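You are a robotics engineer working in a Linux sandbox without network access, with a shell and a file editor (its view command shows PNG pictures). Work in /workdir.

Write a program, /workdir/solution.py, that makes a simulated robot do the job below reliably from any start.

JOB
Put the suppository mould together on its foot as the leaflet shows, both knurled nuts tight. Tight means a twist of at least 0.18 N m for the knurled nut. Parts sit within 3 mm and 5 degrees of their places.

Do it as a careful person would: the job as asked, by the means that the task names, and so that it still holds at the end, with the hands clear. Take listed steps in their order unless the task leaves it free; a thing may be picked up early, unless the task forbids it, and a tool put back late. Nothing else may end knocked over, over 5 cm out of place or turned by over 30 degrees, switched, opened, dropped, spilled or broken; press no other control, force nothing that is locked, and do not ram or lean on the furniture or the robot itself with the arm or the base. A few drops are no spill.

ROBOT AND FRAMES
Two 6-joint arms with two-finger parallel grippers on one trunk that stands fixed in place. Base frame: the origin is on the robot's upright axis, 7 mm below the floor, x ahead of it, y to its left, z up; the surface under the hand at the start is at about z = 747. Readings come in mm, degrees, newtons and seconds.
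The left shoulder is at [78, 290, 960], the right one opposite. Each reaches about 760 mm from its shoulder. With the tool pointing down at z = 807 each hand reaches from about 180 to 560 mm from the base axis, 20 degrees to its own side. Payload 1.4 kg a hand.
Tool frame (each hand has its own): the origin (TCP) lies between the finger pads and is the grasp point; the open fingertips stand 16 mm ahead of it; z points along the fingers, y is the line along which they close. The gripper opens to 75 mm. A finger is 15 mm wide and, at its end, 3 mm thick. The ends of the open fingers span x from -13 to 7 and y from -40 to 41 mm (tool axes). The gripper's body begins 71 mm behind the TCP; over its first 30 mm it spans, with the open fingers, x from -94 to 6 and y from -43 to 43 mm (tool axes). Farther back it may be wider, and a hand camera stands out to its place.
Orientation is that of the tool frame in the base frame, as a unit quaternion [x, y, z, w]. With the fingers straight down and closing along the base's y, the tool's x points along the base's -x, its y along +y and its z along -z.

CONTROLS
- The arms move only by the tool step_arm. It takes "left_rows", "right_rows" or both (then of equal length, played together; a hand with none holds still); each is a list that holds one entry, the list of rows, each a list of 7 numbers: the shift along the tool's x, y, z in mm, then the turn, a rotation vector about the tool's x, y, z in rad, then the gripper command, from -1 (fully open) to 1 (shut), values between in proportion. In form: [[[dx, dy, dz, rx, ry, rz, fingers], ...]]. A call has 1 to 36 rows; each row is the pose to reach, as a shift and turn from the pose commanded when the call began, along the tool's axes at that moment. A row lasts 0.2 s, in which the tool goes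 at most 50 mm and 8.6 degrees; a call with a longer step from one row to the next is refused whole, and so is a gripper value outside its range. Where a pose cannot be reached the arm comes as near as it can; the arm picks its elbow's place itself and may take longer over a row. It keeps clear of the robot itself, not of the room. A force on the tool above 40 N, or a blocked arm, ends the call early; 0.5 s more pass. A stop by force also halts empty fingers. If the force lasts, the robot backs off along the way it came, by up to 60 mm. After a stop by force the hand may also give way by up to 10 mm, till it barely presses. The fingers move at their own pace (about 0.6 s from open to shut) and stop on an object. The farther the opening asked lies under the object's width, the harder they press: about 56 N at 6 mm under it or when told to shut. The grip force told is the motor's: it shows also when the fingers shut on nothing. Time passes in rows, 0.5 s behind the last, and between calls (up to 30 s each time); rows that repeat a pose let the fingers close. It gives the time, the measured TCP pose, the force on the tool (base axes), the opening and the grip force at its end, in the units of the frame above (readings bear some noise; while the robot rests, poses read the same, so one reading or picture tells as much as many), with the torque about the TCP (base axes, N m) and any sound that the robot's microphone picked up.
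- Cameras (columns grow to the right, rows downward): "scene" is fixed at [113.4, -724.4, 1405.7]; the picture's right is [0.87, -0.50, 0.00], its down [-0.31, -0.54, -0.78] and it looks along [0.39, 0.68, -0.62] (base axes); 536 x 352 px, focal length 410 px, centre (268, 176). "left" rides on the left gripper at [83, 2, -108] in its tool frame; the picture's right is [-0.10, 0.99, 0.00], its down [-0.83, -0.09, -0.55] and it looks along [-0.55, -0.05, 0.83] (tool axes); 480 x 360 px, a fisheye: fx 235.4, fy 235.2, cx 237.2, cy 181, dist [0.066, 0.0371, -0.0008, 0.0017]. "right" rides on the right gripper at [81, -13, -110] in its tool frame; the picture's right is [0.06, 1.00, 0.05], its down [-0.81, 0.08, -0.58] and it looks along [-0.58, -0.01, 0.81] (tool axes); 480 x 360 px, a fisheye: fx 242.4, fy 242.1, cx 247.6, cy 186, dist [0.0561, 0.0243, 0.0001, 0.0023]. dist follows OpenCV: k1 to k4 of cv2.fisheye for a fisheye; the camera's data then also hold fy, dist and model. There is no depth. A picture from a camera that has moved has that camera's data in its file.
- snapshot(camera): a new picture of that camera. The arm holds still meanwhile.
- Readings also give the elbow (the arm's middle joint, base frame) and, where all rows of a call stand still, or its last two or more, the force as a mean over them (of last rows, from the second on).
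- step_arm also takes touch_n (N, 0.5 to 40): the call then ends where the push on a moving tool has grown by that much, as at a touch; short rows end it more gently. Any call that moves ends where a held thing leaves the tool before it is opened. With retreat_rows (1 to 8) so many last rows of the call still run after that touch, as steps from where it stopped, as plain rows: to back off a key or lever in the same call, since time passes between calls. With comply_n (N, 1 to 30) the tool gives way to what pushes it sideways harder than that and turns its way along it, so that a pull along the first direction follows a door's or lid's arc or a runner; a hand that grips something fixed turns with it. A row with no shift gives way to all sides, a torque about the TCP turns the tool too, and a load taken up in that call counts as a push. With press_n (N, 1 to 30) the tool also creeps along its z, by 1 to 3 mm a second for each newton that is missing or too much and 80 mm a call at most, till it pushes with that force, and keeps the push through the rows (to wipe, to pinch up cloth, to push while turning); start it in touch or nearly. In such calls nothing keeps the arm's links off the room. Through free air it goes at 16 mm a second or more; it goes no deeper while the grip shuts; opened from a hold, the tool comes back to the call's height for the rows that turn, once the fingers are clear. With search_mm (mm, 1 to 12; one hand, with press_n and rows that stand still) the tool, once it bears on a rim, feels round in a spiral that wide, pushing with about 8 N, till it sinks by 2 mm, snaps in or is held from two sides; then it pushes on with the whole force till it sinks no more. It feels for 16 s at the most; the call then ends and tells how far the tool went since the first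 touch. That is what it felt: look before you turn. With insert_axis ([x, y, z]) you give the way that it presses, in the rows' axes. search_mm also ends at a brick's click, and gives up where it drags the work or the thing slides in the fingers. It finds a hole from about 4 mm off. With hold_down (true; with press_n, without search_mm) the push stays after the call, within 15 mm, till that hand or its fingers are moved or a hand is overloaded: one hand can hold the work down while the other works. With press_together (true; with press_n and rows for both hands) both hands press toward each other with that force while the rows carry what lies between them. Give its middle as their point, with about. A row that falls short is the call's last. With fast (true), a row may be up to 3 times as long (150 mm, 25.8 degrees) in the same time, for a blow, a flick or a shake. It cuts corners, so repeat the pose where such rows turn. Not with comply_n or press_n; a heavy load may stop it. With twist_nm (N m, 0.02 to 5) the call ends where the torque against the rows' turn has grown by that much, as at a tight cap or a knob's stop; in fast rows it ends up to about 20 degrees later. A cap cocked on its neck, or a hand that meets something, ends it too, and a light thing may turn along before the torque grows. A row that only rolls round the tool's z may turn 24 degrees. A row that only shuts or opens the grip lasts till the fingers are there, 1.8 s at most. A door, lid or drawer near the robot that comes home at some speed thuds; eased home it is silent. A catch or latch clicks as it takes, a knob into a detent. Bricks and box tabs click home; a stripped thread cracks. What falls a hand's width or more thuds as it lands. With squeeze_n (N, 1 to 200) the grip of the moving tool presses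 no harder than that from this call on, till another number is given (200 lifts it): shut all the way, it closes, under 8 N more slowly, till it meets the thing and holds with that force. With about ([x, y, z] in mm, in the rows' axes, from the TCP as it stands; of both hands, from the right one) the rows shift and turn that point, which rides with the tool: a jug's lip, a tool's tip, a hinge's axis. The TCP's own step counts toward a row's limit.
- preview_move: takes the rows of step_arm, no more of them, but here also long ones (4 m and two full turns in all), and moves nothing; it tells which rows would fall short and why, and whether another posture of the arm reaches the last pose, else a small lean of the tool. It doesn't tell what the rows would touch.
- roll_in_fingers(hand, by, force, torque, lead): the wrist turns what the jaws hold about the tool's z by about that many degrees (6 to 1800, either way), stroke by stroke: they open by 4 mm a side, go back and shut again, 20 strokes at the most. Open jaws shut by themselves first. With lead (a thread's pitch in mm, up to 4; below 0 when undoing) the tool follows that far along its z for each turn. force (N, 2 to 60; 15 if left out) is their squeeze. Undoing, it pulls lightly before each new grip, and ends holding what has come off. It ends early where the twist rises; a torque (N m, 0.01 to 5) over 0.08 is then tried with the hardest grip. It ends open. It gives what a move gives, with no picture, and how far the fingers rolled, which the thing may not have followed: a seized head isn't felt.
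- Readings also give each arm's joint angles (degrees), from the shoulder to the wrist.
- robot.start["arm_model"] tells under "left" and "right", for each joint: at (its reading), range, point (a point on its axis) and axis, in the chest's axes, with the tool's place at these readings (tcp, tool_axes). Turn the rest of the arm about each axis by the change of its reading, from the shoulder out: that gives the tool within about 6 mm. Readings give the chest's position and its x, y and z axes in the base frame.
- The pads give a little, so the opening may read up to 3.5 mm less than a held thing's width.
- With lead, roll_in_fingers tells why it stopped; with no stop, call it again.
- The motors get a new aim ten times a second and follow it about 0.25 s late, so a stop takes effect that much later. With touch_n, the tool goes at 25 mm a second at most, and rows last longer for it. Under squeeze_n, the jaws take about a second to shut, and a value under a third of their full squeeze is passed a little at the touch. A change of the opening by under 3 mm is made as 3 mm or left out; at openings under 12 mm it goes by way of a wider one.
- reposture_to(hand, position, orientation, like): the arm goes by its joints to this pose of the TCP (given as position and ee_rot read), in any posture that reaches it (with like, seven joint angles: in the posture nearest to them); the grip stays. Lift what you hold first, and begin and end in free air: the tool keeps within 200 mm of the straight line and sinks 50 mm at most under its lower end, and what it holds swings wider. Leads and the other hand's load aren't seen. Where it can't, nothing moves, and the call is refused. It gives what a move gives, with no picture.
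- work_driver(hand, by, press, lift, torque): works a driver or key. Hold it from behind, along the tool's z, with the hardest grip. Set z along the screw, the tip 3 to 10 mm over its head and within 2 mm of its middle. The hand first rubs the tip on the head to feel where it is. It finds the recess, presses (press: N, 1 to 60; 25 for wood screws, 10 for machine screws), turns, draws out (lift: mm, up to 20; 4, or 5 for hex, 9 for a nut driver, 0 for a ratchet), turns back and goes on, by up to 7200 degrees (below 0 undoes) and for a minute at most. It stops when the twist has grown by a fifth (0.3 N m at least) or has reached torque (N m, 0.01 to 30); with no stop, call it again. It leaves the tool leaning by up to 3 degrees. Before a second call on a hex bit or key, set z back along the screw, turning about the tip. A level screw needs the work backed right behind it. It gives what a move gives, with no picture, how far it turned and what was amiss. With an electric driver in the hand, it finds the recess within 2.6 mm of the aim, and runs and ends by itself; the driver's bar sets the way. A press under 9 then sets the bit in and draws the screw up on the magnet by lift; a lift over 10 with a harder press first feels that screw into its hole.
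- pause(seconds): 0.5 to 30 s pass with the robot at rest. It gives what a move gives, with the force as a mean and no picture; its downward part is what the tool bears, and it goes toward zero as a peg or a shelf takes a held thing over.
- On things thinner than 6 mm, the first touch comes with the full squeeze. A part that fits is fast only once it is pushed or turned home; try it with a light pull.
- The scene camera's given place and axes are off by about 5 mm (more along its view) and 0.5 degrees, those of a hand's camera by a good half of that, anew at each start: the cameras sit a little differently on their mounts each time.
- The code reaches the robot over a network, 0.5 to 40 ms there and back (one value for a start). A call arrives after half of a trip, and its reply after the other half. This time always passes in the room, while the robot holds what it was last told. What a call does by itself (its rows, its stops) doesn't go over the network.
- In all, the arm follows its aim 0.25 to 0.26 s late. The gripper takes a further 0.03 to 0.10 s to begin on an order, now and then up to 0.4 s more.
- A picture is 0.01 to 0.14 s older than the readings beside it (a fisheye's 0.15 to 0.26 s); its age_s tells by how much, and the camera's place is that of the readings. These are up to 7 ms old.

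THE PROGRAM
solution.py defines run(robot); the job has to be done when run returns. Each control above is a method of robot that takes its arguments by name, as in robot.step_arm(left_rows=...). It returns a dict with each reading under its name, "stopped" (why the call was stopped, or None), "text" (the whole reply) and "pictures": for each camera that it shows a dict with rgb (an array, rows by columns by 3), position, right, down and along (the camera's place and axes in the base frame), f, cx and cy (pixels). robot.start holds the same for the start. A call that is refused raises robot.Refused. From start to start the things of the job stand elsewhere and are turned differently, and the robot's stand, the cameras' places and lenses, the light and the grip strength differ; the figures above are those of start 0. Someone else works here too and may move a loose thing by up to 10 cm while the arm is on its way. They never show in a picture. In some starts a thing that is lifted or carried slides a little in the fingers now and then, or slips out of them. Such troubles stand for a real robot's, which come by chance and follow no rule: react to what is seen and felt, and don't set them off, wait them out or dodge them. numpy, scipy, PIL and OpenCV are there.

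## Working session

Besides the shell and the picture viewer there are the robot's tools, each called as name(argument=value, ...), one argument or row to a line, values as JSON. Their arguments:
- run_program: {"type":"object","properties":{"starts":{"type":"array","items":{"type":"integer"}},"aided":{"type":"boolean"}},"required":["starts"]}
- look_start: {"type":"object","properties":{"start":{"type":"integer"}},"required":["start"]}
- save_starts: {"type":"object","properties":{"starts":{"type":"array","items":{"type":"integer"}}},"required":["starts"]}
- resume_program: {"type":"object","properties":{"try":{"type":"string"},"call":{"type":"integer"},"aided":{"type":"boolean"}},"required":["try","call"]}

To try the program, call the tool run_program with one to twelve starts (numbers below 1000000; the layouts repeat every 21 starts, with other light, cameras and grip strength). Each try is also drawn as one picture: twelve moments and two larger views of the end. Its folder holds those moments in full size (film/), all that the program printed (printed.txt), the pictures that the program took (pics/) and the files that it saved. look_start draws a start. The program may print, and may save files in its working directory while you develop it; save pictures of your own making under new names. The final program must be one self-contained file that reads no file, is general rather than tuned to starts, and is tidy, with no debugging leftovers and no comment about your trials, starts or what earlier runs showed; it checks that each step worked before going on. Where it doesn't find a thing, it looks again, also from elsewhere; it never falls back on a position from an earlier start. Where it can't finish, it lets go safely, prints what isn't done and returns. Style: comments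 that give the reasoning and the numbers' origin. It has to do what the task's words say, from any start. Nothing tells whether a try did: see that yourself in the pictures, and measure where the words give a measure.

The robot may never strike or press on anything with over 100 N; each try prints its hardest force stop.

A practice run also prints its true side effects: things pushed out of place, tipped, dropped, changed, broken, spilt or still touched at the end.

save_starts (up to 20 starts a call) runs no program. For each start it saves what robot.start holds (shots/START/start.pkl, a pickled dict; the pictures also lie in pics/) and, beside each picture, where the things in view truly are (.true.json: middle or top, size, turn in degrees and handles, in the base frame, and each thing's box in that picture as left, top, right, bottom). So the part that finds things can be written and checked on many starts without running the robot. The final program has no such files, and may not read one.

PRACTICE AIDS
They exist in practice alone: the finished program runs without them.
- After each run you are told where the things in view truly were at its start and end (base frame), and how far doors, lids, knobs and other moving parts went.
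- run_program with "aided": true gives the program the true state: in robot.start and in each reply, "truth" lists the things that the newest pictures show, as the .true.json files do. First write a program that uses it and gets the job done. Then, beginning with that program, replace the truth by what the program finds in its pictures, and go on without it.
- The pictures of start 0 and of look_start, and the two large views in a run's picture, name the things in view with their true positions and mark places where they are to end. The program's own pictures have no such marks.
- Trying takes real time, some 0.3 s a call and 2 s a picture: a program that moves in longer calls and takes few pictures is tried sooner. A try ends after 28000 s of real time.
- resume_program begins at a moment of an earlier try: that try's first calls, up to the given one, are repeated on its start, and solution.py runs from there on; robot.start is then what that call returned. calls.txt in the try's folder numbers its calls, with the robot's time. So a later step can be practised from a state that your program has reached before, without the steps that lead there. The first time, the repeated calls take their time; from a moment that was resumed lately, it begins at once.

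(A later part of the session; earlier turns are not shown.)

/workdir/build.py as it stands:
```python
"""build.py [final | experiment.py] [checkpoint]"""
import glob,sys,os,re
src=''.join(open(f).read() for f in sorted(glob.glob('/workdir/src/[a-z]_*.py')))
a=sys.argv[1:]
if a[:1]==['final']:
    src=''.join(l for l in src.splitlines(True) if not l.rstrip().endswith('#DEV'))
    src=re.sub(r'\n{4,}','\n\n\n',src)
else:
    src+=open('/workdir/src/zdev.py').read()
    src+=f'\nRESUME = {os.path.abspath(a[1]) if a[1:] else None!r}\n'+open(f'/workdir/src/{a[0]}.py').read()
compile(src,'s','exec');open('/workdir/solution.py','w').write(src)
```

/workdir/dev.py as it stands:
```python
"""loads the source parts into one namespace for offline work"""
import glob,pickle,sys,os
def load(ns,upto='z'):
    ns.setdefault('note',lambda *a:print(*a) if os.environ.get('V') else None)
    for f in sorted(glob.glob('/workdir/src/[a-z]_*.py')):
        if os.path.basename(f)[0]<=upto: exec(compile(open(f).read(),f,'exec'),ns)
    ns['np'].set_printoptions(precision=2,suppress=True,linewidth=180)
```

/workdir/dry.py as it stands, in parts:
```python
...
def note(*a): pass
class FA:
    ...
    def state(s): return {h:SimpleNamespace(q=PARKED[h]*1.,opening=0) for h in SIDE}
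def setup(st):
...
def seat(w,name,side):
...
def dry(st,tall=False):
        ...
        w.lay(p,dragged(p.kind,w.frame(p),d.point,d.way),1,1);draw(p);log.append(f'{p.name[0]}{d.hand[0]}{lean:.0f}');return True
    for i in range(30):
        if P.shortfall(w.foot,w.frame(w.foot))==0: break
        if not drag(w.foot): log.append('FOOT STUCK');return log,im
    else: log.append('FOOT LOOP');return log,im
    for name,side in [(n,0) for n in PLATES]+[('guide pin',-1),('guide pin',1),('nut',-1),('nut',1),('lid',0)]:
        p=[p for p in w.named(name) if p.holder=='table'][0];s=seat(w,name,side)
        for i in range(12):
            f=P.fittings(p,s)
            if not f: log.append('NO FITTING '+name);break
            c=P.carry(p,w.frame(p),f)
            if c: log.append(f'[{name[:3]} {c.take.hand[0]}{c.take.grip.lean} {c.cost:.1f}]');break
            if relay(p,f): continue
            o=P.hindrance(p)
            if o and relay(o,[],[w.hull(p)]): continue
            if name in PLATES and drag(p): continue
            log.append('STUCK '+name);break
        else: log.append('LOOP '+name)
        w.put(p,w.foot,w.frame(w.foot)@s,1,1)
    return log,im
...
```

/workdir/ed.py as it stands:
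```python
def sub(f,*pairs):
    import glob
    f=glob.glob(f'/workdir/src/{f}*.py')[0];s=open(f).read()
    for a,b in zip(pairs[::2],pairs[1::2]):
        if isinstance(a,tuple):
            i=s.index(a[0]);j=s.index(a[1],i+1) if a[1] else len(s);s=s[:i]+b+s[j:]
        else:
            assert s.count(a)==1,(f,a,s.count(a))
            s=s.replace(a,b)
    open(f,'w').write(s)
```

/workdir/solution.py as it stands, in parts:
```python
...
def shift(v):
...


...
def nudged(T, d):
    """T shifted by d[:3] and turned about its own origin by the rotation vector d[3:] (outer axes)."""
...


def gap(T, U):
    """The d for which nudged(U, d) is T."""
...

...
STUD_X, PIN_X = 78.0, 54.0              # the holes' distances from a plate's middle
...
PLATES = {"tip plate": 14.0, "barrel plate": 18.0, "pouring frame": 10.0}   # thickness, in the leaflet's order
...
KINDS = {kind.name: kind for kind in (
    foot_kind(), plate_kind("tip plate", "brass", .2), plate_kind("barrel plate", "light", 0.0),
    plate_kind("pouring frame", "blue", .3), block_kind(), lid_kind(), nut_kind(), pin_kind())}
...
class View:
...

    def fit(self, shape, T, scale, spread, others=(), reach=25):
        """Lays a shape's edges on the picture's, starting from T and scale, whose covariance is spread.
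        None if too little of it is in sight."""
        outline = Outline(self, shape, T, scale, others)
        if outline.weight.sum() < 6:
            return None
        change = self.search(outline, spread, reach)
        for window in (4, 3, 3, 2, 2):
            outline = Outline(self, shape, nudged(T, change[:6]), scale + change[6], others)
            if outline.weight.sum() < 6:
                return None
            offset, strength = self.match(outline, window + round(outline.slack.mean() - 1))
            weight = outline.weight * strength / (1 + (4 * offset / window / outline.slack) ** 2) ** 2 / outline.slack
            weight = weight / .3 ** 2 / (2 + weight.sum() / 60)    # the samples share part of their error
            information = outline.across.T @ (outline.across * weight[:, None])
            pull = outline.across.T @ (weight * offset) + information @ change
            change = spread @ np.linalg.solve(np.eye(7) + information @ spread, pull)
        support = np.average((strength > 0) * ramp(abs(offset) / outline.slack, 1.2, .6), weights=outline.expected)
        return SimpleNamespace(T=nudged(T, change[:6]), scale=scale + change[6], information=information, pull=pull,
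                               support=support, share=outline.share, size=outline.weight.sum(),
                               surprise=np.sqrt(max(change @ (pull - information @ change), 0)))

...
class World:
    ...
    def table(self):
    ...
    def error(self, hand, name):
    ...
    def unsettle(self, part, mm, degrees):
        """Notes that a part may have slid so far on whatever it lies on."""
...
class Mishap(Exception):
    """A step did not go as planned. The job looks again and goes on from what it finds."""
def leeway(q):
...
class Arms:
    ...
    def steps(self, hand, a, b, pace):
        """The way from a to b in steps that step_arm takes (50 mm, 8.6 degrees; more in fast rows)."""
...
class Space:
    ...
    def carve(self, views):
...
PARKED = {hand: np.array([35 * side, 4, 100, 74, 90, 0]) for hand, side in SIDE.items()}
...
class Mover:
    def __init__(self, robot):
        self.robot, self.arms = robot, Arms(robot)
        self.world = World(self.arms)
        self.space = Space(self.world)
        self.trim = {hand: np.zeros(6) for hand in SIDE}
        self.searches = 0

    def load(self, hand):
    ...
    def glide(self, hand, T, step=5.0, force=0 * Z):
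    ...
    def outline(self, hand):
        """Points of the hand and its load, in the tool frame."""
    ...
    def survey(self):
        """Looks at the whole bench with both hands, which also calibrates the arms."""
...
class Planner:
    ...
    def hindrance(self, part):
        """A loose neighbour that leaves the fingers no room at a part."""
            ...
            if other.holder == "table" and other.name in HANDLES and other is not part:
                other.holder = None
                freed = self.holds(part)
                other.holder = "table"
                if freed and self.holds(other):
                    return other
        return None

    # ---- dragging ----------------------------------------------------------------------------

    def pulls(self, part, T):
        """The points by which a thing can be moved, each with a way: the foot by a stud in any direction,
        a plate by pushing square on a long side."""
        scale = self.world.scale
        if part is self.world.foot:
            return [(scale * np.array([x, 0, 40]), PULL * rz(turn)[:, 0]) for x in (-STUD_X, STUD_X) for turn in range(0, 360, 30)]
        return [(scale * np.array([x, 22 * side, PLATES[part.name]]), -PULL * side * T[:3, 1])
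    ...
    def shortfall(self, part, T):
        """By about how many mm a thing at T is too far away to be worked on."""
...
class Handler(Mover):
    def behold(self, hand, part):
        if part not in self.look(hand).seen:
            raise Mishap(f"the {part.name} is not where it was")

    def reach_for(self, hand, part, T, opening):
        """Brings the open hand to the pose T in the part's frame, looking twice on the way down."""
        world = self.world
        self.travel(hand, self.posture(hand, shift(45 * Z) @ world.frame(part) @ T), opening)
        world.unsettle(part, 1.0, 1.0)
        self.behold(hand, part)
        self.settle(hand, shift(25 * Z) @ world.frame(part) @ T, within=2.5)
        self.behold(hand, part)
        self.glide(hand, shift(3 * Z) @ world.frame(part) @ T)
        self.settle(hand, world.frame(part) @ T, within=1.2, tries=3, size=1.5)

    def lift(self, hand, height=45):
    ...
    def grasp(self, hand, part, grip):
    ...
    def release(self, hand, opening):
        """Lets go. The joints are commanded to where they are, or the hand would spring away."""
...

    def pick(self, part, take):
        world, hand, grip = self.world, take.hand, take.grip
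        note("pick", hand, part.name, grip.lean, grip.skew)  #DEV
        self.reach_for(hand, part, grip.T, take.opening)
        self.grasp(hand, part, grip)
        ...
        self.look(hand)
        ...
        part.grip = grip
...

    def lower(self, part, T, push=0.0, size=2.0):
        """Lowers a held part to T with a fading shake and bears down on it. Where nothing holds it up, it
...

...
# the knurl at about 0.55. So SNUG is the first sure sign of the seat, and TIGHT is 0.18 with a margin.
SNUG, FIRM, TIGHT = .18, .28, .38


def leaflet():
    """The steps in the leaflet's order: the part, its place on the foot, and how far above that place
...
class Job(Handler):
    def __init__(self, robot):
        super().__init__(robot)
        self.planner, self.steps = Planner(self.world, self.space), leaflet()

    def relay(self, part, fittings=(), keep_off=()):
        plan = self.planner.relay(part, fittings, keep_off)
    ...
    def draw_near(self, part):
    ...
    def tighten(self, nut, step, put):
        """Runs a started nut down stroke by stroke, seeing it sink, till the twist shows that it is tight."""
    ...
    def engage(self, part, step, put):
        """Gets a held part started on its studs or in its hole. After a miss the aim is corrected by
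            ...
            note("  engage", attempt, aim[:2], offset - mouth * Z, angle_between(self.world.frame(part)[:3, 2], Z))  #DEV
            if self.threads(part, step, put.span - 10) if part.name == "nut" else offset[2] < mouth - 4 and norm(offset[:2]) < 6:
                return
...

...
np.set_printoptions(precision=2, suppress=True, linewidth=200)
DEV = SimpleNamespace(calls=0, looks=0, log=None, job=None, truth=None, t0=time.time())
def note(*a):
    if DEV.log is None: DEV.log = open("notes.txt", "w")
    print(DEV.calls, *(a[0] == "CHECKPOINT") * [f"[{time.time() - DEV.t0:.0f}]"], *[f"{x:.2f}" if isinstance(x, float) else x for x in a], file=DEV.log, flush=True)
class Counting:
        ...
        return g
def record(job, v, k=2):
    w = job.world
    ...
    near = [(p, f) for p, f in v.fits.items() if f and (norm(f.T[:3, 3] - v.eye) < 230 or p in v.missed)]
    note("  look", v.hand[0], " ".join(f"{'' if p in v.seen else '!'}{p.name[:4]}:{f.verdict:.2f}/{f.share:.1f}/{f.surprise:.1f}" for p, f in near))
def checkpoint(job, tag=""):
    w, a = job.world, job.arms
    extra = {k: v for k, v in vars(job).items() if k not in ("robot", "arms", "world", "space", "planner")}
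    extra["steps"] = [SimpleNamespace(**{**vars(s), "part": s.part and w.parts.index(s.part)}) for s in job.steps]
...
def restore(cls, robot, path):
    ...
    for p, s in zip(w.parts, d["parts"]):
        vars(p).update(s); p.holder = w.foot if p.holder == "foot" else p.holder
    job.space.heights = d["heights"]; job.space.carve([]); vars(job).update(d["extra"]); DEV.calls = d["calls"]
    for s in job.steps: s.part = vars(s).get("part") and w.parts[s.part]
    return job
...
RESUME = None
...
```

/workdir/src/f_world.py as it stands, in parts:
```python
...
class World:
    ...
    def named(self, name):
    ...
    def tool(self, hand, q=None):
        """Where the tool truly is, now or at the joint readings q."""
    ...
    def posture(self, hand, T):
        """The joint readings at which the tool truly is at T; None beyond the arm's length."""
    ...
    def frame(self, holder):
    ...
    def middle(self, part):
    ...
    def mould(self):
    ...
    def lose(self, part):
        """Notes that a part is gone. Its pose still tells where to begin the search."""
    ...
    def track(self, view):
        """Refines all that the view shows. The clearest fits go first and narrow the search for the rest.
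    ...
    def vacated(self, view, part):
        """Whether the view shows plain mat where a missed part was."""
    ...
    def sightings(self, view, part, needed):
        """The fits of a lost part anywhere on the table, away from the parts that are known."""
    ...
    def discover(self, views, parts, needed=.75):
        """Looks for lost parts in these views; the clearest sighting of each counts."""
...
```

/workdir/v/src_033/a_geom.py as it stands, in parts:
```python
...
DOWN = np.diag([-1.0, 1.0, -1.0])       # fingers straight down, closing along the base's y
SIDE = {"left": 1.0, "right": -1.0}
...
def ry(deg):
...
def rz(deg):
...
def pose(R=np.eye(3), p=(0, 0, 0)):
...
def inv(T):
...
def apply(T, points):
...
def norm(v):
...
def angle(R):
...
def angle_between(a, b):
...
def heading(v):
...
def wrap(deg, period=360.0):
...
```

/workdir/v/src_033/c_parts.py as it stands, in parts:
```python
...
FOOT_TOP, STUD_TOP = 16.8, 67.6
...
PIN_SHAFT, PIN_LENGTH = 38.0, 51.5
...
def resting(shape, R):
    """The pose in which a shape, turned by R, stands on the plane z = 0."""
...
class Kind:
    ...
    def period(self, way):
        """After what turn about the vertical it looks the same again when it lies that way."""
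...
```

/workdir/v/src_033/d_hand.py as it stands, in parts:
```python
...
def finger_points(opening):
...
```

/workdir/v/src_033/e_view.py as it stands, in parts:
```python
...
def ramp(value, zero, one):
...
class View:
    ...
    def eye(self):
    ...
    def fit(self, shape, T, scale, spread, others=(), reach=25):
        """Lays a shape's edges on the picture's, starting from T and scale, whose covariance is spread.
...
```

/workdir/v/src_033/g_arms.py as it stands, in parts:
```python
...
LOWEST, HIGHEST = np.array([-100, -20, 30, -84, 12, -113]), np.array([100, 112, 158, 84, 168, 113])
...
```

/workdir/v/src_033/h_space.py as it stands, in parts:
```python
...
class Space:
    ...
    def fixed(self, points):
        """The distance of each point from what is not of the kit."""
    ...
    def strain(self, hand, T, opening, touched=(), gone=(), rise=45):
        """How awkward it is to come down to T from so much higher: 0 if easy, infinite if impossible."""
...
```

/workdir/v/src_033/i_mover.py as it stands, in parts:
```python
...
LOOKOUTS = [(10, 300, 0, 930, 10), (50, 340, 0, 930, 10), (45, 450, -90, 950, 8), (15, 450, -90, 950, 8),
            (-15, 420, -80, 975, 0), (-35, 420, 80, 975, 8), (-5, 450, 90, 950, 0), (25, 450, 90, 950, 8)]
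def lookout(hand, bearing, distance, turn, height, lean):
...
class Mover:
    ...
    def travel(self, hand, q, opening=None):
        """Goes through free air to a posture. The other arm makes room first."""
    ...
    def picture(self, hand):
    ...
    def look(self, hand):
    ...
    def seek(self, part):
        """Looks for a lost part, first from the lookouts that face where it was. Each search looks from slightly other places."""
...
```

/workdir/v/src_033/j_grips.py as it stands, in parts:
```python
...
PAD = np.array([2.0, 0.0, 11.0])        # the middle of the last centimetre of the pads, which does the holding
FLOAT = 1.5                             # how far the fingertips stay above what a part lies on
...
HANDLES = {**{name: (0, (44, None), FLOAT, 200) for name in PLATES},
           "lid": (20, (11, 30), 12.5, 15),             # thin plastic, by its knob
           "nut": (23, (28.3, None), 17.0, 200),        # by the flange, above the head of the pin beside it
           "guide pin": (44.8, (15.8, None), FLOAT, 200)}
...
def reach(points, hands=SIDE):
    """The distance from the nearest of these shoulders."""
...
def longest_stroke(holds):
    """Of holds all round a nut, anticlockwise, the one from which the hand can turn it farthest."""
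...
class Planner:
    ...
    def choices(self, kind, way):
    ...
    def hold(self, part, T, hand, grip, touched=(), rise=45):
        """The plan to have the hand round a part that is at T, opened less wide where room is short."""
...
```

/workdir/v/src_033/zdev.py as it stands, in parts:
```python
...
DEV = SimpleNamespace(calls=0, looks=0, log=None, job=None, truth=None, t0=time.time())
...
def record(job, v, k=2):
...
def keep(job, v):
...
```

```bash
cd /workdir && python3 - <<'E'
from ed import sub
sub('j_','''PAD = np.array([2.0, 0.0, 11.0])        # the middle of the last centimetre of the pads, which does the holding
''','')
sub('d_','''FULLY_OPEN = 75.0
''','''PAD = np.array([2.0, 0.0, 11.0])        # the middle of the last centimetre of the pads, which does the holding
FULLY_OPEN = 75.0
''')
sub('i_',
'return routes[np.argmax(rooms)]','return routes[np.argmax(np.minimum(rooms, 13))]',
'for level in (60, 110, 160)]','for level in (60, 95, 125, 160)]',
('    def look(self, hand):','    def survey'),
'''    def look(self, hand, strict=False):
        """Takes a picture. A part that has left its place is sought in the rest of it."""
        world = self.world
        view = world.view(hand, self.picture(hand))
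        keep(self, view)  #DEV
        world.track(view)
        gone = [part for part in view.missed if part.holder == "table" and (strict or world.vacated(view, part))]
        for part in gone:
            world.lose(part)
        world.discover([view], gone)
        record(self, view, gone)  #DEV
        return view

    def vantages(self, point, across=0 * X):
        """Postures, each from another side, in which an empty hand looks aslant at a point from close by."""
        found = []
        for hand, turn in itertools.product(SIDE, range(0, 360, 30)):
            for lean, distance in itertools.product((0, 20, 40), (60, 110, 170)) if not self.load(hand) else ():
                R = rz(turn) @ ry(-lean) @ DOWN
                T = pose(R, point - distance * R[:, 2])
                cost = self.space.strain(hand, T, 0, rise=0) + abs(lean - 25) / 40 + distance / 50 + 2 * abs(rz(turn)[:, 0] @ across)
                if cost < np.inf:
                    found.append((cost, turn, hand, self.world.posture(hand, T)))
        while found:
            _, turn, hand, q = min(found, key=lambda post: post[0])
            yield hand, q
            found = [post for post in found if abs(wrap(post[1] - turn)) > 40]

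    def peer(self, hand, q):
        self.travel(hand, q, 0)
        return self.look(hand)

''',
('    def seek(self, part):',None),
'''    def seek(self, part):
        """Looks for a lost part: from close to where it was, then from the lookouts, those that face that place
        first. Whatever faintly resembles it gets a close look. No two searches look from quite the same places."""
        world, checked = self.world, []
        note("seek", part.name, part.T[:3, 3])  #DEV
        self.searches += 1
        vary = np.sin(self.searches * np.array([1, 2, 3, 4, 5])) * [8, 10, 10, 0, 0] - [0, 10, 0, 0, 0]
        last = np.r_[part.T[:2, 3], world.table + 20]

        def aside(post):
            camera = world.tool(*post) @ world.mounts[post[0]]
            return norm(camera[:2, 3] + 80 * camera[:2, 2] - last[:2])

        posts = [(hand, np.clip(lookout(hand, *(place + vary)), LOWEST, HIGHEST)) for hand in SIDE for place in LOOKOUTS]
        posts = [*itertools.islice(self.vantages(last + 40 * Z), 1), *sorted(posts, key=aside)]
        while posts and not part.holder:
            view = self.peer(*posts.pop(0))
            fits = [fit for fit in world.sightings(view, part, .42)]
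            best = max(fits, key=lambda fit: fit.verdict, default=None)
            note("  sighting", best and (round(best.verdict, 2), best.T[:3, 3], part.kind.way(best.T), round(norm(best.T[:3, 3] - view.eye))))  #DEV
            if not best:
                continue
            spot = apply(best.T, part.kind.middle)
            again = any(norm(spot - other) < 25 for other in checked)
            if best.verdict > .75 - .13 * again:
                world.discover([view], [part], best.verdict - .05)
            elif not again:
                checked.append(spot)
                posts[:0] = itertools.islice(self.vantages(spot), 2)
        return bool(part.holder)
''')
sub('i_','fits = [fit for fit in world.sightings(view, part, .42)]\n            best = max(fits,','best = max(world.sightings(view, part, .42),')

sub('j_',
('@functools.cache\ndef grips','def reach('),
'''@functools.cache
def grips(kind, way, scale):
    """The ways to take a part that lies in that way, or stands in the mould; T is the tool's pose in the part's frame.
    A lean gives reach: up to 41 degrees before the camera is at the table, 30 the other way before the body is."""
    height, widths, lowest, squeeze = HANDLES[kind.name]
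    lying = np.eye(4) if way == IN_MOULD else pose(kind.ways[way][:3, :3], kind.ways[way][:3, 3] * scale)
    turns = range(0, 360, 20 if kind.period(lying) == 1 else 90 if widths[1] else 180)
    skews = (0, -35, 35) if kind.name == "guide pin" and way == 0 else (0,)     # its head is about as long as wide
    found = []
    for turn, skew, lean in itertools.product(turns, skews, (0, 10, 20, 30, 36, 41, -15, -30)):
        R = rz(turn + skew) @ ry(-lean) @ DOWN
        p = apply(lying, height * scale * Z) - R @ PAD
        p[2] = (lowest * scale if lying[2, 2] > .9 else FLOAT) + max(lean / 60, -lean / 25) - (finger_points(0) @ R[2]).min()
        width = scale * widths[1 if widths[1] and turn % 180 else 0]
        found.append(SimpleNamespace(T=inv(lying) @ pose(R, p), way=way, lean=lean, skew=skew, width=width, squeeze=squeeze))
    return found


def suits(kind, grip):
    """Whether a part can be fitted from this grip. A nut is turned by the wrist, so it has to be on its axis.
    A pin is held with its tip towards the camera, and as nearly along the fingers as it can be picked up."""
    if kind.name == "nut":
        return angle_between(grip.T[:3, 2], -Z) < 5
    return kind.name != "guide pin" or not grip.skew and grip.T[2, 0] < .1 and angle_between(grip.T[:3, 2], -Z) < 60


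def tumbles(kind, way):
    """By how many quarter turns a way of lying is off the usual one."""
    return round(angle(inv(kind.ways[0]) @ kind.ways[way]) / 90)


def stances(kind, grip, scale):
    """The ways in which a part can be put down from a grip, each with its pose over the table's origin. Leaning
    the hand over from one side to the other turns it by nearly a quarter; it tips the last few degrees by itself."""
    for way, lying in enumerate(kind.ways):
        if way != grip.way and tumbles(kind, way) >= max(tumbles(kind, max(grip.way, 0)), 1):
            continue
        for spin in (90, -90) if kind.round and kind.period(lying) > 1 else (90,):
            T = lying @ pose(rz(spin - heading(grip.T[:3, 1]))) if kind.round else lying
            x, _, z = (T @ grip.T)[2, :3]
            lean = heading([-z, -x])
            excess = lean - np.clip(lean, -42, 50)
            if abs(excess) < 15 * kind.round + 1e-6:
                R = (T @ grip.T @ pose(ry(excess)) @ inv(grip.T))[:3, :3]
                yield way, pose(R, -scale * np.r_[(R @ kind.middle)[:2], (kind.hull @ R[2]).min()])


''',
'''"guide pin": (44.8, (15.8, None), FLOAT, 200)}
''','''"guide pin": (44.8, (15.8, None), PIN_SHAFT + 2.5, 200)}
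IN_MOULD = -1               # in place of the number of a way of lying
''',
'''In trial pulls its friction
    acted as if spread over''','''Its friction
    acts as if spread over''',
('    def holds(self','    def hindrance'),
'''    def holds(self, part, T=None):
        if part.holder in SIDE:
            return [SimpleNamespace(cost=0, hand=part.holder, grip=SimpleNamespace(**{**vars(part.grip), "T": inv(part.T)}))]
        T = self.world.frame(part) if T is None else T
        way, touched = (IN_MOULD, self.world.mould()) if part.holder is self.world.foot else (part.kind.way(T), ())
        return by_cost(self.hold(part, T, hand, grip, touched) for hand, grip in self.choices(part.kind, way))

    def fittings(self, part, place, choices=None):
        """For each grip from which a part can be brought to its place on the foot, the best plan for that."""
        world, found = self.world, []
        rise = max(35.0, (STUD_TOP - place[2]) * world.scale + 25)
        seats = [world.frame(world.foot) @ pose(rz(turn), place * world.scale) for turn in range(0, 360, 20 if part.kind.round else 180)]
        for hand, grip in choices or self.choices(part.kind, 0):
            if suits(part.kind, grip):
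                holds = [self.hold(part, T, hand, grip, world.mould(), rise) for T in seats]
                found.append(longest_stroke(holds) if part.name == "nut" else cheapest(holds))
        return by_cost(found)

    def carry(self, part, T, puts):
        """The best plan to take a part at T for one of these puts."""
        takes = [self.hold(part, T, put.hand, put.grip) for put in puts] if part.kind.way(T) == 0 else []
        return cheapest(SimpleNamespace(cost=take.cost + put.cost, take=take, put=put) for take, put in zip(takes, puts))

    def onward(self, part, way, T, fittings):
        """The best plan to go on from a part that is put down at T: to fit it, or to set it up."""
        kind, T = part.kind, self.world.resting(part.kind, T)
        if way == 0:
            return self.carry(part, T, fittings[:8])
        return cheapest(self.hold(part, T, hand, grip) for hand, grip in self.choices(kind, way)
                        if any(other != way for other, _ in stances(kind, grip, self.world.scale)))

    def relay(self, part, fittings, keep_off=()):
        """The plan to take a part and put it down elsewhere, as nearly in its usual way as can be."""
        moves = [(take, *stance) for take in self.holds(part) for stance in stances(part.kind, take.grip, self.world.scale)]
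        for off in range(3):
            best = [move for hand in SIDE for move in
                    [m for m in moves if m[0].hand == hand and tumbles(part.kind, m[1]) == off][:5]]
            if best and (plan := self.deposit(part, best, fittings, keep_off)):
                return plan
        return None

    def deposit(self, part, moves, fittings, keep_off):
        """The best of these moves to a free place from which the work can go on, or failing that to one within easy reach."""
        world = self.world
        spots = np.mgrid[220:560:20, -700:700:20, 0:1].reshape(3, -1).T + world.table * Z
        crowd = np.vstack([world.hull(p)[::3] for p in world.parts if p.holder and p is not part] + list(keep_off))
        free = np.minimum(norm(spots[:, None, :2] - crowd[:, :2]).min(1), self.space.fixed(spots))
        takes = [take for take, _, _ in moves]
        unease = sum(abs(reach(spots, {plan.hand for plan in plans}) - 380) / 100 for plans in (takes, fittings or takes))
        unease += 2 * ramp(free, 80, 25) + norm(spots - world.middle(part)) / 1000 + 100 * (free < 25)
        best = None
        for tried in range(40):
            spot = spots[unease.argmin()]
            unease[norm(spots - spot) < 35] = np.inf
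            for turn in range(0, 360, 30):
                puts = [self.hold(part, pose(rz(turn), spot) @ stance, take.hand, take.grip) for take, _, stance in moves]
                plan = cheapest(SimpleNamespace(cost=take.cost + put.cost, take=take, put=put, way=way)
                                for (take, way, _), put in zip(moves, puts))
                if not plan:
                    continue
                hull = world.hull(part, plan.put.T)
                room = min([self.space.room(hull, [part])] + [norm(hull[:, None, :2] - off[:, :2]).min() for off in keep_off])
                if room > 14:
                    onward = fittings and self.onward(part, plan.way, plan.put.T, fittings)
                    plan.cost += 2 * ramp(room, 30, 14) + (onward.cost if onward else 10 * bool(fittings) + tried / 10)
                    best = cheapest([best, plan])
            if best and best.cost < best.take.cost + 1 + tried / 5:
                break
        return best

''',
('def cheapest(plans):','def longest_stroke'),
'''def by_cost(plans):
    return sorted((plan for plan in plans if plan and plan.cost < np.inf), key=lambda plan: plan.cost)


def cheapest(plans):
    return next(iter(by_cost(plans)), None)


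''',
'''        self.world, self.space = world, space
''','''        self.world, self.space = world, space
        self.chance, self.whim = np.random.default_rng(0), 0.0      # after a mishap other plans get their turn
''',
'''cost += abs(grip.lean) / 60 + abs(grip.skew) / 12''','''cost += abs(grip.lean) / 60 + abs(grip.skew) / 12 + self.whim * self.chance.random()''',
'''+ lean / 60 + run_up / 20
''','''+ lean / 60 + run_up / 20 + self.whim * self.chance.random()
''')
sub('f_',('    def lay(self','    def lose'),
'''    def resting(self, kind, T):
        """The pose on the table below T, in the nearest of the ways in which that kind of part can lie."""
        way = kind.ways[kind.way(T)]
        level = 2 if abs(way[2, 2]) < .9 else 0
        R = rz(heading(T[:3, level]) - heading(way[:3, level])) @ way[:3, :3]
        origin = apply(T, kind.middle * self.scale) - R @ kind.middle * self.scale
        return pose(R, [*origin[:2], self.table + way[2, 3] * self.scale])

    def lay(self, part, T, mm, degrees):
        """Notes that a part lies on the table at about T."""
        T = self.resting(part.kind, T)
        self.put(part, "table", T, [mm, mm, .15], [.05, .05, degrees if part.kind.period(T) > 1 else 0])

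''')
sub('c_','def resting(shape, R):','def standing(shape, R):','else resting(shape, way)','else standing(shape, way)')
E
cat > t15.py <<'E'
from dry import *
import dry
for st in map(int,sys.argv[1:]):
    w,S,P=setup(st);rng=np.random.default_rng(st);out=[]
    for name,way in (('nut',1),('nut',2),('nut',3),('guide pin',1)):
        p=w.named(name)[way%2];T0=w.frame(p);t=time.time()
        w.lay(p,pose(rz(rng.uniform(0,360))@p.kind.ways[way][:3,:3],w.middle(p)),1,1);log=[]
        f=P.fittings(p,seat(w,name,1)[:3,3]/w.scale)
        for i in range(6):
            if P.carry(p,w.frame(p),f): log.append('ok');break
            r=P.relay(p,f)
            if not r: log.append('STUCK');break
            x,_,z=(r.put.T@r.put.grip.T)[2,:3]
            log.append(f'{r.take.hand[0]}{r.take.grip.lean}>{heading([-z,-x]):.0f}:{r.way}({r.cost:.0f})');w.lay(p,r.put.T,1,1)
        out.append(f'{name[0]}{way} '+' '.join(log)+f' {time.time()-t:.0f}s');w.lay(p,T0,1,1)
    print(st,' | '.join(out),flush=True)
E
sed -i 's/f=P.fittings(p,s)/f=P.fittings(p,s[:3,3]\/w.scale)/' dry.py
export OMP_NUM_THREADS=1 OPENBLAS_NUM_THREADS=1
(python3 t15.py 0 1 2 3 4 > v/a.txt 2>&1 & python3 t15.py 10 11 12 13 15 > v/b.txt 2>&1; wait); cat v/a.txt v/b.txt
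```

```text
0 n1 l-30>50:0(1) l0>-0:0(0) l0>-0:0(0) l0>-0:0(0) l0>-0:0(0) l0>-0:0(0) 1s | n2 r-15>50:0(1) r0>-0:0(0) r0>-0:0(0) r0>-0:0(0) r0>-0:0(0) r0>-0:0(0) 1s | n3 l-30>50:1(2) l-30>50:0(1) l0>-0:0(0) l0>-0:0(0) l0>-0:0(0) l0>-0:0(0) 1s | g1 r0>-0:1(1) r0>-0:1(1) r0>-0:1(1) r0>-0:1(1) r0>-0:1(1) r0>-0:1(1) 8s
1 n1 STUCK 0s | n2 STUCK 0s | n3 r41>-42:1(2) r-15>-15:1(1) r36>-42:0(1) r0>-0:0(0) r0>-0:0(0) r0>-0:0(0) 0s | g1 r0>-0:1(1) r0>-0:1(1) r0>-0:1(1) r0>-0:1(1) r0>-0:1(1) r0>-0:1(1) 10s
2 n1 l-30>50:0(1) l0>-0:0(0) l0>-0:0(0) l0>-0:0(0) l0>-0:0(0) l0>-0:0(0) 1s | n2 r-15>50:0(1) r0>-0:0(0) r0>-0:0(0) r0>-0:0(0) r0>-0:0(0) r0>-0:0(0) 1s | n3 l-30>50:1(2) l-30>50:0(1) l0>-0:0(0) l0>-0:0(0) l0>-0:0(0) l0>-0:0(0) 1s | g1 r0>-0:1(1) r0>-0:1(1) r0>-0:1(1) r0>-0:1(1) r0>-0:1(1) r0>-0:1(1) 8s
3 n1 r0>-0:1(0) l0>-0:1(0) l0>-0:1(0) l0>-0:1(0) l0>-0:1(0) l0>-0:1(0) 0s | n2 r-15>50:0(1) r0>-0:0(0) r0>-0:0(0) r0>-0:0(0) r0>-0:0(0) r0>-0:0(0) 1s | n3 r36>-42:1(2) l36>-42:0(2) l0>-0:0(0) l0>-0:0(0) l0>-0:0(0) l0>-0:0(0) 1s | g1 r0>0:1(1) l0>0:1(1) l0>0:1(1) l0>0:1(1) l0>0:1(1) l0>0:1(1) 9s
4 n1 r10>10:1(0) r0>-0:1(0) r0>-0:1(0) r0>-0:1(0) r0>-0:1(0) r0>-0:1(0) 0s | n2 r20>-42:0(1) r0>-0:0(0) r0>-0:0(0) r0>-0:0(0) r0>-0:0(0) r0>-0:0(0) 1s | n3 r36>-42:1(2) r-30>50:0(1) l0>-0:0(0) l0>-0:0(0) l0>-0:0(0) l0>-0:0(0) 1s | g1 r0>0:1(1) l0>-0:1(1) l0>-0:1(1) l0>-0:1(1) l0>-0:1(1) l0>-0:1(1) 9s
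10 n1 r-30>50:0(2) l0>-0:0(0) l0>-0:0(0) l0>-0:0(0) l0>-0:0(0) l0>-0:0(0) 1s | n2 r30>30:2(1) r-15>50:0(1) r0>-0:0(0) r0>-0:0(0) r0>-0:0(0) r0>-0:0(0) 1s | n3 r-30>50:1(2) l36>-42:0(1) l0>-0:0(0) l0>-0:0(0) l0>-0:0(0) l0>-0:0(0) 1s | g1 l0>-0:1(1) l0>-0:1(1) l0>-0:1(1) l0>-0:1(1) l0>-0:1(1) l0>-0:1(1) 8s
11 n1 r-30>50:0(1) r0>-0:0(0) r0>-0:0(0) r0>-0:0(0) r0>-0:0(0) r0>-0:0(0) 1s | n2 r41>-31:0(2) r0>-0:0(0) r0>-0:0(0) r0>-0:0(0) r0>-0:0(0) r0>-0:0(0) 1s | n3 r-30>50:1(2) r0>-0:1(0) r0>-0:1(0) r0>-0:1(0) r0>-0:1(0) r0>-0:1(0) 0s | g1 l30>30:1(2) l0>-0:1(1) l0>-0:1(1) l0>-0:1(1) l0>-0:1(1) l0>-0:1(1) 9s
12 n1 r-30>50:0(1) r0>-0:0(0) r0>-0:0(0) r0>-0:0(0) r0>-0:0(0) r0>-0:0(0) 1s | n2 r-15>50:0(3) r0>-0:0(0) r0>-0:0(0) r0>-0:0(0) r0>-0:0(0) r0>-0:0(0) 1s | n3 r-30>50:1(2) r0>-0:1(0) r0>-0:1(0) r0>-0:1(0) r0>-0:1(0) r0>-0:1(0) 0s | g1 l0>-0:1(1) l0>-0:1(1) l0>-0:1(1) l0>-0:1(1) l0>-0:1(1) l0>-0:1(1) 7s
13 n1 r0>-0:1(0) r0>-0:1(0) r0>-0:1(0) r0>-0:1(0) r0>-0:1(0) r0>-0:1(0) 0s | n2 STUCK 0s | n3 r36>-42:1(2) r0>-0:1(0) r0>-0:1(0) r0>-0:1(0) r0>-0:1(0) r0>-0:1(0) 0s | g1 r41>41:1(2) r0>-0:1(1) r0>-0:1(1) r0>-0:1(1) r0>-0:1(1) r0>-0:1(1) 7s
15 n1 r36>-42:0(4) ok 0s | n2 STUCK 0s | n3 r36>-42:1(2) r-30>50:0(3) ok 1s | g1 r0>-0:1(1) r0>-0:1(1) r0>-0:1(1) r0>-0:1(1) r0>-0:1(1) r0>-0:1(1) 12s
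```

```bash
cd /workdir && python3 - <<'E'
from ed import sub
sub('j_',
('def stances(kind','def reach('),
'''def stances(kind, grip, scale):
    """The ways in which a part can be put down from a grip, each with its pose over the table's origin. Leaning
    the hand over from one side to the other turns it by nearly a quarter, and it tips the rest by itself:
    a nut comes back onto its hub from 25 degrees. Being taller, it also lets the hand lean farther."""
    leans, slack = (-42, 50) if kind.name == "nut" else (-30, 41), 30 if kind.name == "guide pin" else 15
    now = max(grip.way, 0)
    for way, lying in enumerate(kind.ways):
        if way == now:
            spins = [0]
        else:
            spins = np.array([90, -90]) - heading(grip.T[:3, 1]) if tumbles(kind, way) < tumbles(kind, now) else []
        for spin in spins:
            tool = lying @ pose(rz(spin)) @ grip.T
            lean = heading(-tool[2, 2::-2])
            excess = lean - np.clip(lean, *leans)
            if abs(excess) < slack and abs(tool[2, 1]) < .2:
                R = (tool @ pose(ry(excess)) @ inv(grip.T))[:3, :3]
                yield way, pose(R, -scale * np.r_[(R @ kind.middle)[:2], (kind.hull @ R[2]).min()])


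''','"nut": (23, (28.3, None), 17.0, 200), ','"nut": (23, (28.3, 28.3), 17.0, 200), ')
s=open('t15.py').read().replace("out=[]\n","out=[]\n    w.lay(w.foot,pose(rz(90),[420,330,0]),1,1)\n");open('t15.py','w').write(s)
E
export OMP_NUM_THREADS=1 OPENBLAS_NUM_THREADS=1
(python3 t15.py 0 1 2 3 4 > v/a.txt 2>&1 & python3 t15.py 10 11 12 13 15 > v/b.txt 2>&1; wait); cat v/a.txt v/b.txt
```

```text
0 n1 l-30>50:0(1) l0>-0:0(0) l0>-0:0(0) l0>-0:0(0) l0>-0:0(0) l0>-0:0(0) 1s | n2 r-15>50:0(1) r0>-0:0(0) r0>-0:0(0) r0>-0:0(0) r0>-0:0(0) r0>-0:0(0) 1s | n3 l-30>50:1(2) l-30>50:0(1) l0>-0:0(0) l0>-0:0(0) l0>-0:0(0) l0>-0:0(0) 1s | g1 r-30>41:0(2) ok 0s
1 n1 r36>-42:0(1) r0>-0:0(0) r0>-0:0(0) r0>-0:0(0) r0>-0:0(0) r0>-0:0(0) 1s | n2 STUCK 0s | n3 r41>-42:1(2) r-15>-15:1(1) r36>-42:0(1) r0>-0:0(0) r0>-0:0(0) r0>-0:0(0) 1s | g1 r-30>41:0(3) ok 0s
2 n1 l-30>50:0(5) ok 1s | n2 r-15>50:0(5) ok 1s | n3 l-30>50:1(2) r36>-42:0(5) ok 1s | g1 r-30>41:0(2) ok 0s
3 n1 r0>0:1(0) r-30>50:0(3) ok 1s | n2 r-15>50:0(2) ok 0s | n3 r36>-42:1(3) l36>-42:0(3) ok 1s | g1 r-30>41:0(2) ok 0s
4 n1 r0>0:1(1) l36>-42:0(3) ok 0s | n2 r20>-42:0(3) ok 1s | n3 r36>-42:1(2) r-30>50:0(3) ok 1s | g1 r-30>41:0(4) ok 0s
10 n1 r-30>50:0(3) ok 0s | n2 r30>30:2(1) r-15>50:0(3) ok 1s | n3 r-30>50:1(2) l-30>50:0(3) ok 1s | g1 STUCK 0s
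11 n1 r-30>50:0(1) r0>-0:0(0) r0>-0:0(0) r0>-0:0(0) r0>-0:0(0) r0>-0:0(0) 1s | n2 r36>-36:0(2) r0>-0:0(0) r0>-0:0(0) r0>-0:0(0) r0>-0:0(0) r0>-0:0(0) 1s | n3 r-30>50:1(2) r0>-0:1(0) r0>-0:1(0) r0>-0:1(0) r0>-0:1(0) r0>-0:1(0) 0s | g1 l41>-30:0(2) ok 0s
12 n1 r-30>50:0(1) r0>-0:0(0) r0>-0:0(0) r0>-0:0(0) r0>-0:0(0) r0>-0:0(0) 1s | n2 r-15>50:0(3) r0>-0:0(0) r0>-0:0(0) r0>-0:0(0) r0>-0:0(0) r0>-0:0(0) 1s | n3 r-30>50:1(2) r0>-0:1(0) r0>-0:1(0) r0>-0:1(0) r0>-0:1(0) r0>-0:1(0) 0s | g1 l-30>41:0(3) ok 0s
13 n1 r0>-0:1(1) l-30>50:0(3) ok 1s | n2 STUCK 0s | n3 r-30>50:1(2) r-30>50:0(3) ok 1s | g1 r-30>41:0(4) ok 0s
15 n1 r36>-42:0(2) r0>-0:0(0) r0>-0:0(0) r0>-0:0(0) r0>-0:0(0) r0>-0:0(0) 1s | n2 STUCK 0s | n3 r-30>50:1(2) r0>-0:1(0) r0>-0:1(0) r0>-0:1(0) r0>-0:1(0) r0>-0:1(0) 0s | g1 r-30>41:0(2) ok 0s
```

```bash
cd /workdir && python3 - <<'E'
from ed import sub
sub('j_','''    skews = (0, -35, 35) if kind.name == "guide pin" and way == 0 else (0,)     # its head is about as long as wide
''','''    askew = (kind.period(lying) == 360) * (22 if kind.name == "nut" else 35)    # the pads square up what lies on its side
''','itertools.product(turns, skews, (0,','itertools.product(turns, {0, -askew, askew}, (0,')

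sub('k_',
('    def behold','    def reach_for'),
'''    def behold(self, hand, part):
        """Makes sure that a part is where it should be. After setbacks a poorer sight of it will do."""
        view = self.look(hand)
        if part in view.missed and (part in view.seen or not part.holder):
            raise Mishap(f"the {part.name} has been moved")
        if part not in view.seen and (view.missed[part].verdict if part in view.missed else .45) < .7 - .1 * min(self.setbacks, 3):
            raise Mishap(f"the {part.name} is not where it was")
        return view

''',
('    def pick(self','    def lower'),
'''    def take(self, part, take):
        world, hand, grip = self.world, take.hand, take.grip
        note("pick", hand, part.name, grip.lean, grip.skew, "way", grip.way)  #DEV
        self.reach_for(hand, part, grip.T, take.opening)
        self.grasp(hand, part, grip)
        world.unsettle(part, 1.0, 2.0 + abs(grip.skew) / 2)
        self.look(hand)
        # The pads centre the part and square it up; where it sits between them was just seen.
        d = gap(inv(world.tool(hand)) @ world.frame(part), inv(grip.T))
        note("  in hand", d[:3], np.degrees(d[3:]))  #DEV
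        held = nudged(inv(grip.T), d if grip.skew else d * [1, 0, 1, 0, 1, 0])
        world.put(part, hand, world.tool(hand) @ held, [.6, .3, .6], [.5, 1.0, .3], PAD)
        part.grip = grip

    def pick(self, part, take):
        """Takes a part and lifts it, off the studs if need be."""
        world = self.world
        top = world.frame(world.foot)[2, 3] + STUD_TOP * world.scale * (part.holder is world.foot)
        self.take(part, take)
        self.lift(take.hand, max(45, top + 25 - world.hull(part)[:, 2].min()))
        self.look(take.hand)

''',
'''        self.look(hand)
        T = tool @ part.T
''','''        self.look(hand)
        if angle(part.T @ put.grip.T) > 6 + abs(put.grip.skew):
            raise Mishap(f"the {part.name} has turned in the fingers")
        T = tool @ part.T
''')
sub('i_','''        self.searches = 0
''','''        self.searches = self.setbacks = 0
''')

sub('l_',
('    def fit(self',None),
'''    def started(self, part, step):
        offset = self.offset(part, step)
        return offset[2] < step.mouth * self.world.scale - 4 and norm(offset[:2]) < 6

    def hover(self, part, step, put):
        """Brings a held part over its place and makes sure of both. The part itself may hide the mould."""
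        world, hand = self.world, put.hand
        T = shift((step.mouth * world.scale + 25) * Z) @ put.T @ put.grip.T
        self.travel(hand, self.posture(hand, T))
        view = self.behold(hand, part)
        if angle(part.T @ put.grip.T) > 4:
            raise Mishap(f"the {part.name} has turned in the fingers")
        asides = [shift(45 * side * world.frame(world.foot)[:3, 1]) @ T for side in (-1, 1)]
        asides = [U for U in asides if self.space.strain(hand, U, put.grip.width, rise=0) < np.inf]
        while view.seen.keys().isdisjoint(world.mould()) and world.foot.holder and asides:
            self.glide(hand, asides.pop())
            view = self.look(hand)
        if view.seen.keys().isdisjoint(world.mould()):
            world.lose(world.foot)
        if not world.foot.holder or norm(self.seat(part, step)[:3, 3] - put.T[:3, 3]) > 10:
            raise Mishap("the mould is not where it was")

    def sink(self, part, step):
        """Lowers a started part as far as the fingers allow. Where it catches, it is eased and tried a little aside."""
        world, hand = self.world, part.holder
        fingertips = apply(inv(part.T), finger_points(0))[:, 2].min()
        rest = max(PIN_SHAFT * world.scale + 2 - fingertips, 0) if part.name == "guide pin" else 0
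        for height in np.linspace(step.mouth * world.scale - 5, rest, 2 + int(step.mouth / 20))[1:]:
            short = self.lower(part, self.seat(part, step, height * Z), 2.0)
        for attempt in range(6):
            if short < 1.5:
                break
            aside = rz(90 + 137 * attempt) @ X
            note("  caught", short)  #DEV
            self.lower(part, self.seat(part, step, aside + (rest + short + 2) * Z), -1.0)
            self.look(hand)
            short = self.lower(part, self.seat(part, step, (2 + attempt) * aside + rest * Z), 3.0 + attempt / 2, 3.0)

    def leave(self, part, step, opening):
        """Lets go of a part on the mould."""
        world, hand = self.world, part.holder
        height = (part.name == "nut") * (step.mouth * world.scale - .6)
        world.put(part, world.foot, self.seat(part, step, height * Z), [.5, .5, 2], .5)
        step.part = part
        self.release(hand, opening)
        self.lift(hand, 60)
        step.done = part in self.look(hand).seen and part.name != "nut" and self.in_place(step)
        note("  seated", self.offset(part, step), step.done)  #DEV

    def fit(self, part, step, put):
        note("fit", part.name)  #DEV
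        self.hover(part, step, put)
        self.engage(part, step, put)
        if part.name != "nut":
            self.sink(part, step)
        self.leave(part, step, put.opening)

    # ---- checking ----------------------------------------------------------------------------

    def in_place(self, step):
        """The job allows 3 mm and 5 degrees; some of that is left for the camera's error."""
        tilt = angle_between(self.world.frame(step.part)[:3, 2], Z)
        return norm(self.offset(step.part, step)) < 2.2 and tilt < 3.5

    def inspect(self, step):
        """Whether the part is seen on the mould, from up to three sides. If not, it may have fallen off."""
        world, part = self.world, step.part
        top = apply(world.frame(part), part.kind.hull[:, 2].max() * Z)
        if any(part in self.peer(*post).seen for post in itertools.islice(self.vantages(top, world.foot.T[:3, 0]), 3)):
            return True
        T = world.frame(part)
        world.lose(part)
        if self.seek(part):
            step.part = None
        else:
            world.put(part, world.foot, T, [.5, .5, 2], .5)
        return False

    def secure(self, step):
        """Sees to a part that is on the mould but not known to be home."""
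        part = step.part
        if part.name == "nut" and self.setbacks % 3 < 2:
            self.tighten(part, step, self.best(self.planner.fittings(part, step.place), "reach the nut"))
        elif not self.inspect(step):
            step.done = step.part is part and part.name != "nut"    # it was felt to go in, and it is nowhere else
        elif part.name == "nut":
            self.setbacks += 1
        elif self.in_place(step):
            step.done = True
        else:
            take = self.best(self.planner.holds(part), f"take the {part.name} again")
            self.setbacks += 1
            if self.started(part, step) and self.setbacks % 3:
                self.take(part, take)
                self.sink(part, step)
                self.leave(part, step, take.opening)
            else:
                self.pick(part, take)

    # ---- going through the steps -------------------------------------------------------------

    @staticmethod
    def best(plans, purpose):
        if not plans:
            raise Mishap(f"there is no way to {purpose}")
        return plans[0]

    def unload(self, part, step):
        """Goes on with a part that is in a hand: from the grip that it now has, or by way of the table."""
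        planner, wanted = self.planner, part.name == step.name and not step.part
        hold, = planner.holds(part)
        puts = planner.fittings(part, step.place, [(hold.hand, hold.grip)]) if wanted and self.setbacks % 3 != 2 else []
        if puts:
            self.fit(part, step, puts[0])
        elif not self.relay(part, planner.fittings(part, step.place) if wanted else ()):
            raise Mishap(f"there is no place to put the {part.name} down")

    def fetch(self, step):
        """Fits a part from the table, or does the next thing that it takes to get at one."""
        world, planner = self.world, self.planner
        parts = [part for part in world.named(step.name) if part.holder == "table"]
        fittings = planner.fittings(self.best(parts, f"find the {step.name}"), step.place)
        for part in parts:
            if plan := planner.carry(part, world.frame(part), fittings):
                self.pick(part, plan.take)
                return self.fit(part, step, plan.put)
        if not fittings:
            others = [planner.hindrance(lambda: planner.fittings(parts[0], step.place))]
        elif any(self.relay(part, fittings) for part in parts):
            return None
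        else:
            others = (planner.hindrance(lambda: planner.holds(part), part) for part in parts)
        keep_off = [world.hull(part) for part in (world.foot, *parts)]
        if not any(other and self.relay(other, keep_off=keep_off) for other in others):
            if not (fittings and step.name in PLATES and self.draw_near(parts[0])):
                self.explore(parts[0] if fittings else world.foot)
        return None

    def explore(self, part):
        """Where no plan is found, some of what counts as taken may only not have been seen."""
        posts = itertools.islice(self.vantages(self.world.middle(part) + 20 * Z), 3)
        self.space.carve([self.peer(*post) for post in posts])
        raise Mishap(f"there is no way to get at the {part.name}")

    def advance(self, step):
        """Does the next thing that a step needs, going only by where everything is now."""
        world = self.world
        if step.part and step.part.holder is not world.foot:
            step.part = None
        if not world.foot.holder and not self.seek(world.foot):
            raise Mishap("the foot is nowhere to be seen")
        for part in filter(None, map(self.load, SIDE)):
            return self.unload(part, step)
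        for part in world.parts:
            if not part.holder and (part.name == step.name or part not in self.missing) and not self.seek(part):
                self.missing.add(part)
        if self.planner.shortfall(world.foot, world.frame(world.foot)) > 15 * self.steps[0].done + 10 * max(self.setbacks - 2, 0):
            return self.draw_near(world.foot) or self.explore(world.foot)
        return self.secure(step) if step.part else self.fetch(step)

    def recover(self, step):
        """After a mishap: finds out what the hands hold, and takes them clear."""
        world = self.world
        for hand in SIDE:
            part, opening = self.load(hand), world.state[hand].opening
            slipped = part and not -6 < opening - part.grip.width < 8
            if part and part.name == step.name and (self.started(part, step) or slipped and norm(self.offset(part, step)[:2]) < 4):
                self.leave(part, step, part.grip.width + 12)
            elif slipped:
                world.lose(part)
            if abs(self.arms.q(hand) - PARKED[hand]).max() > 8:
                low = apply(world.tool(hand), self.outline(hand))[:, 2].min() - world.table
                if not self.load(hand) and self.arms.opening[hand] == 0:
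                    self.release(hand, opening + 14)
                if low < 100 and leeway(world.posture(hand, shift(30 * Z) @ world.tool(hand))) > -3:
                    self.lift(hand, 30)
                self.look(hand, strict=True)

    def accomplish(self, step):
        """Works at a step till it is done. Raises the last mishap if there are too many."""
        self.setbacks, upset = 0, False
        for _ in range(45):
            checkpoint(self, step.name)  #DEV
            try:
                if upset:
                    self.recover(step)
                upset, self.planner.whim = False, min(max(self.setbacks - 1, 0), 3)
                self.advance(step)
            except (Mishap, self.robot.Refused) as mishap:
                note("MISHAP", str(mishap))  #DEV
                self.setbacks, upset = self.setbacks + 1, True
                if self.setbacks > PATIENCE:
                    raise
            if step.done:
                return
            if self.setbacks > PATIENCE:
                break
        raise Mishap(f"the {step.name} does not get to its place")

    def review(self):
        """Looks at the mould from both ends. A part that is seen out of its place has to be done again."""
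        foot = self.world.frame(self.world.foot)
        for x in (-PIN_X, PIN_X):
            for post in itertools.islice(self.vantages(apply(foot, [x, 0, STUD_TOP + 20]), foot[:3, 0]), 1):
                self.peer(*post)
        for step in self.steps:
            note("review", step.name, self.offset(step.part, step))  #DEV
            step.done = self.in_place(step)

    def withdraw(self):
        """Puts down what is still in a hand, and takes the hands away."""
        undone = [step for step in self.steps if not step.done]
        actions = [lambda: self.recover(undone[0])] if undone else []
        for hand in sorted(SIDE, key=lambda hand: not self.load(hand)):
            actions += [lambda hand=hand: self.load(hand) and self.relay(self.load(hand))] * 2
            actions += [lambda hand=hand: self.travel(hand, PARKED[hand], None if self.load(hand) else FULLY_OPEN)]
        for action in actions:
            try:
                action()
            except (Mishap, self.robot.Refused) as mishap:
                print(f"While withdrawing, {mishap}.")


def run(robot):
    robot = Counting(robot)  #DEV
    job = Job(robot)
    if RESUME: job = restore(Job, robot, RESUME); job.survey = lambda: None  #DEV
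    try:
        job.survey()
        for _ in range(2):
            for step in job.steps:
                if not step.done:
                    job.accomplish(step)
            job.review()
            if all(step.done for step in job.steps):
                break
    except (Mishap, robot.Refused) as mishap:
        print(f"Giving up: {mishap}.")
    except Exception: note(traceback.format_exc()); print(traceback.format_exc()[-150:]); return  #DEV
    job.withdraw()
    undone = [step.name for step in job.steps if not step.done]
    print("Not done: " + ", ".join(undone) + "." if undone else "The mould is together and both nuts are tight.")
    print(round(time.time() - DEV.t0), DEV.mishaps)  #DEV
''',
'''else offset[2] < mouth - 4 and norm(offset[:2]) < 6:''','''else self.started(part, step):''',
'''Planner(self.world, self.space), leaflet()
''','''Planner(self.world, self.space), leaflet()
        self.missing = set()        # sought in vain, and not sought again till they are needed
''',
'''SNUG, FIRM, TIGHT = .18, .28, .38
''','''SNUG, FIRM, TIGHT = .18, .28, .38
PATIENCE = 9        # setbacks in one step
''')
sub('j_',('    def hindrance','    # ---- dragging'),
'''    def hindrance(self, plans, part=None):
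        """A loose part, other than this one, without which plans() would find something."""
        for other in self.world.parts:
            if other.holder == "table" and other.name in HANDLES and other is not part:
                other.holder = None
                freed = plans()
                other.holder = "table"
                if freed and self.holds(other):
                    return other
        return None

''')
sub('zdev','def record(job, v, k=2):','def record(job, v, gone=(), k=2):',
'''for p, f in near))
''','''for p, f in near))
    for p in gone: note("GONE", p.name, p.holder, p.T[:3, 3], p.kind.way(p.T))
''','truth=None, t0','truth=None, mishaps=0, t0',
'''    if DEV.log is None''','''    DEV.mishaps += a[0] == "MISHAP"
    if DEV.log is None''',
'"space", "planner")}','"space", "planner", "survey", "missing")}',
'''p.holder == "foot" else p.holder
''','''p.holder == "foot" else p.holder
        if p.grip: vars(p.grip).setdefault("way", 0)
''')
open('src/x0.py','w').write('')
s=open('dry.py').read().replace("o=P.hindrance(p)","o=P.hindrance(lambda:P.holds(p),p)");open('dry.py','w').write(s)
E
python3 build.py x0 && python3 -m pyflakes solution.py 2>&1 | head; export OMP_NUM_THREADS=1 OPENBLAS_NUM_THREADS=1
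python3 - <<'E'
from dev import *
load(globals(),'j')
k=KINDS['guide pin']
for g in grips(k,0,1.0):
    if suits(k,g): print(g.lean,g.T[2,0],angle_between(g.T[:3,2],-Z),PIN_SHAFT+2-apply(g.T,finger_points(0))[:,2].min())
E
(python3 dry.py 0 1 2 3 4 5 6 7 8 9 > v/a.txt 2>&1 & python3 dry.py 10 11 12 13 14 15 16 17 18 19 20 > v/b.txt 2>&1; wait); cat v/a.txt v/b.txt | awk '{print $1,$2,NF, ($0~/STUCK|LOOP|NO FIT|Error/)?$0:""}' | tr '\n' ';'
```

```text
python3.13: No module named pyflakes
-30 -0.8007313709487335 53.20000000008574 1.542036852440674
0 12s 36 ;1 20s 39 ;2 34s 43 ;3 19s 37 ;4 15s 39 ;5 27s 38 ;6 15s 36 ;7 25s 37 ;8 12s 35 ;9 20s 37 ;10 26s 42 ;11 7s 32 ;12 14s 34 ;13 11s 33 ;14 19s 38 ;15 1s 29 ;16 33s 35 ;17 8s 33 ;18 13s 36 ;19 22s 37 ;20 24s 42 ;
```

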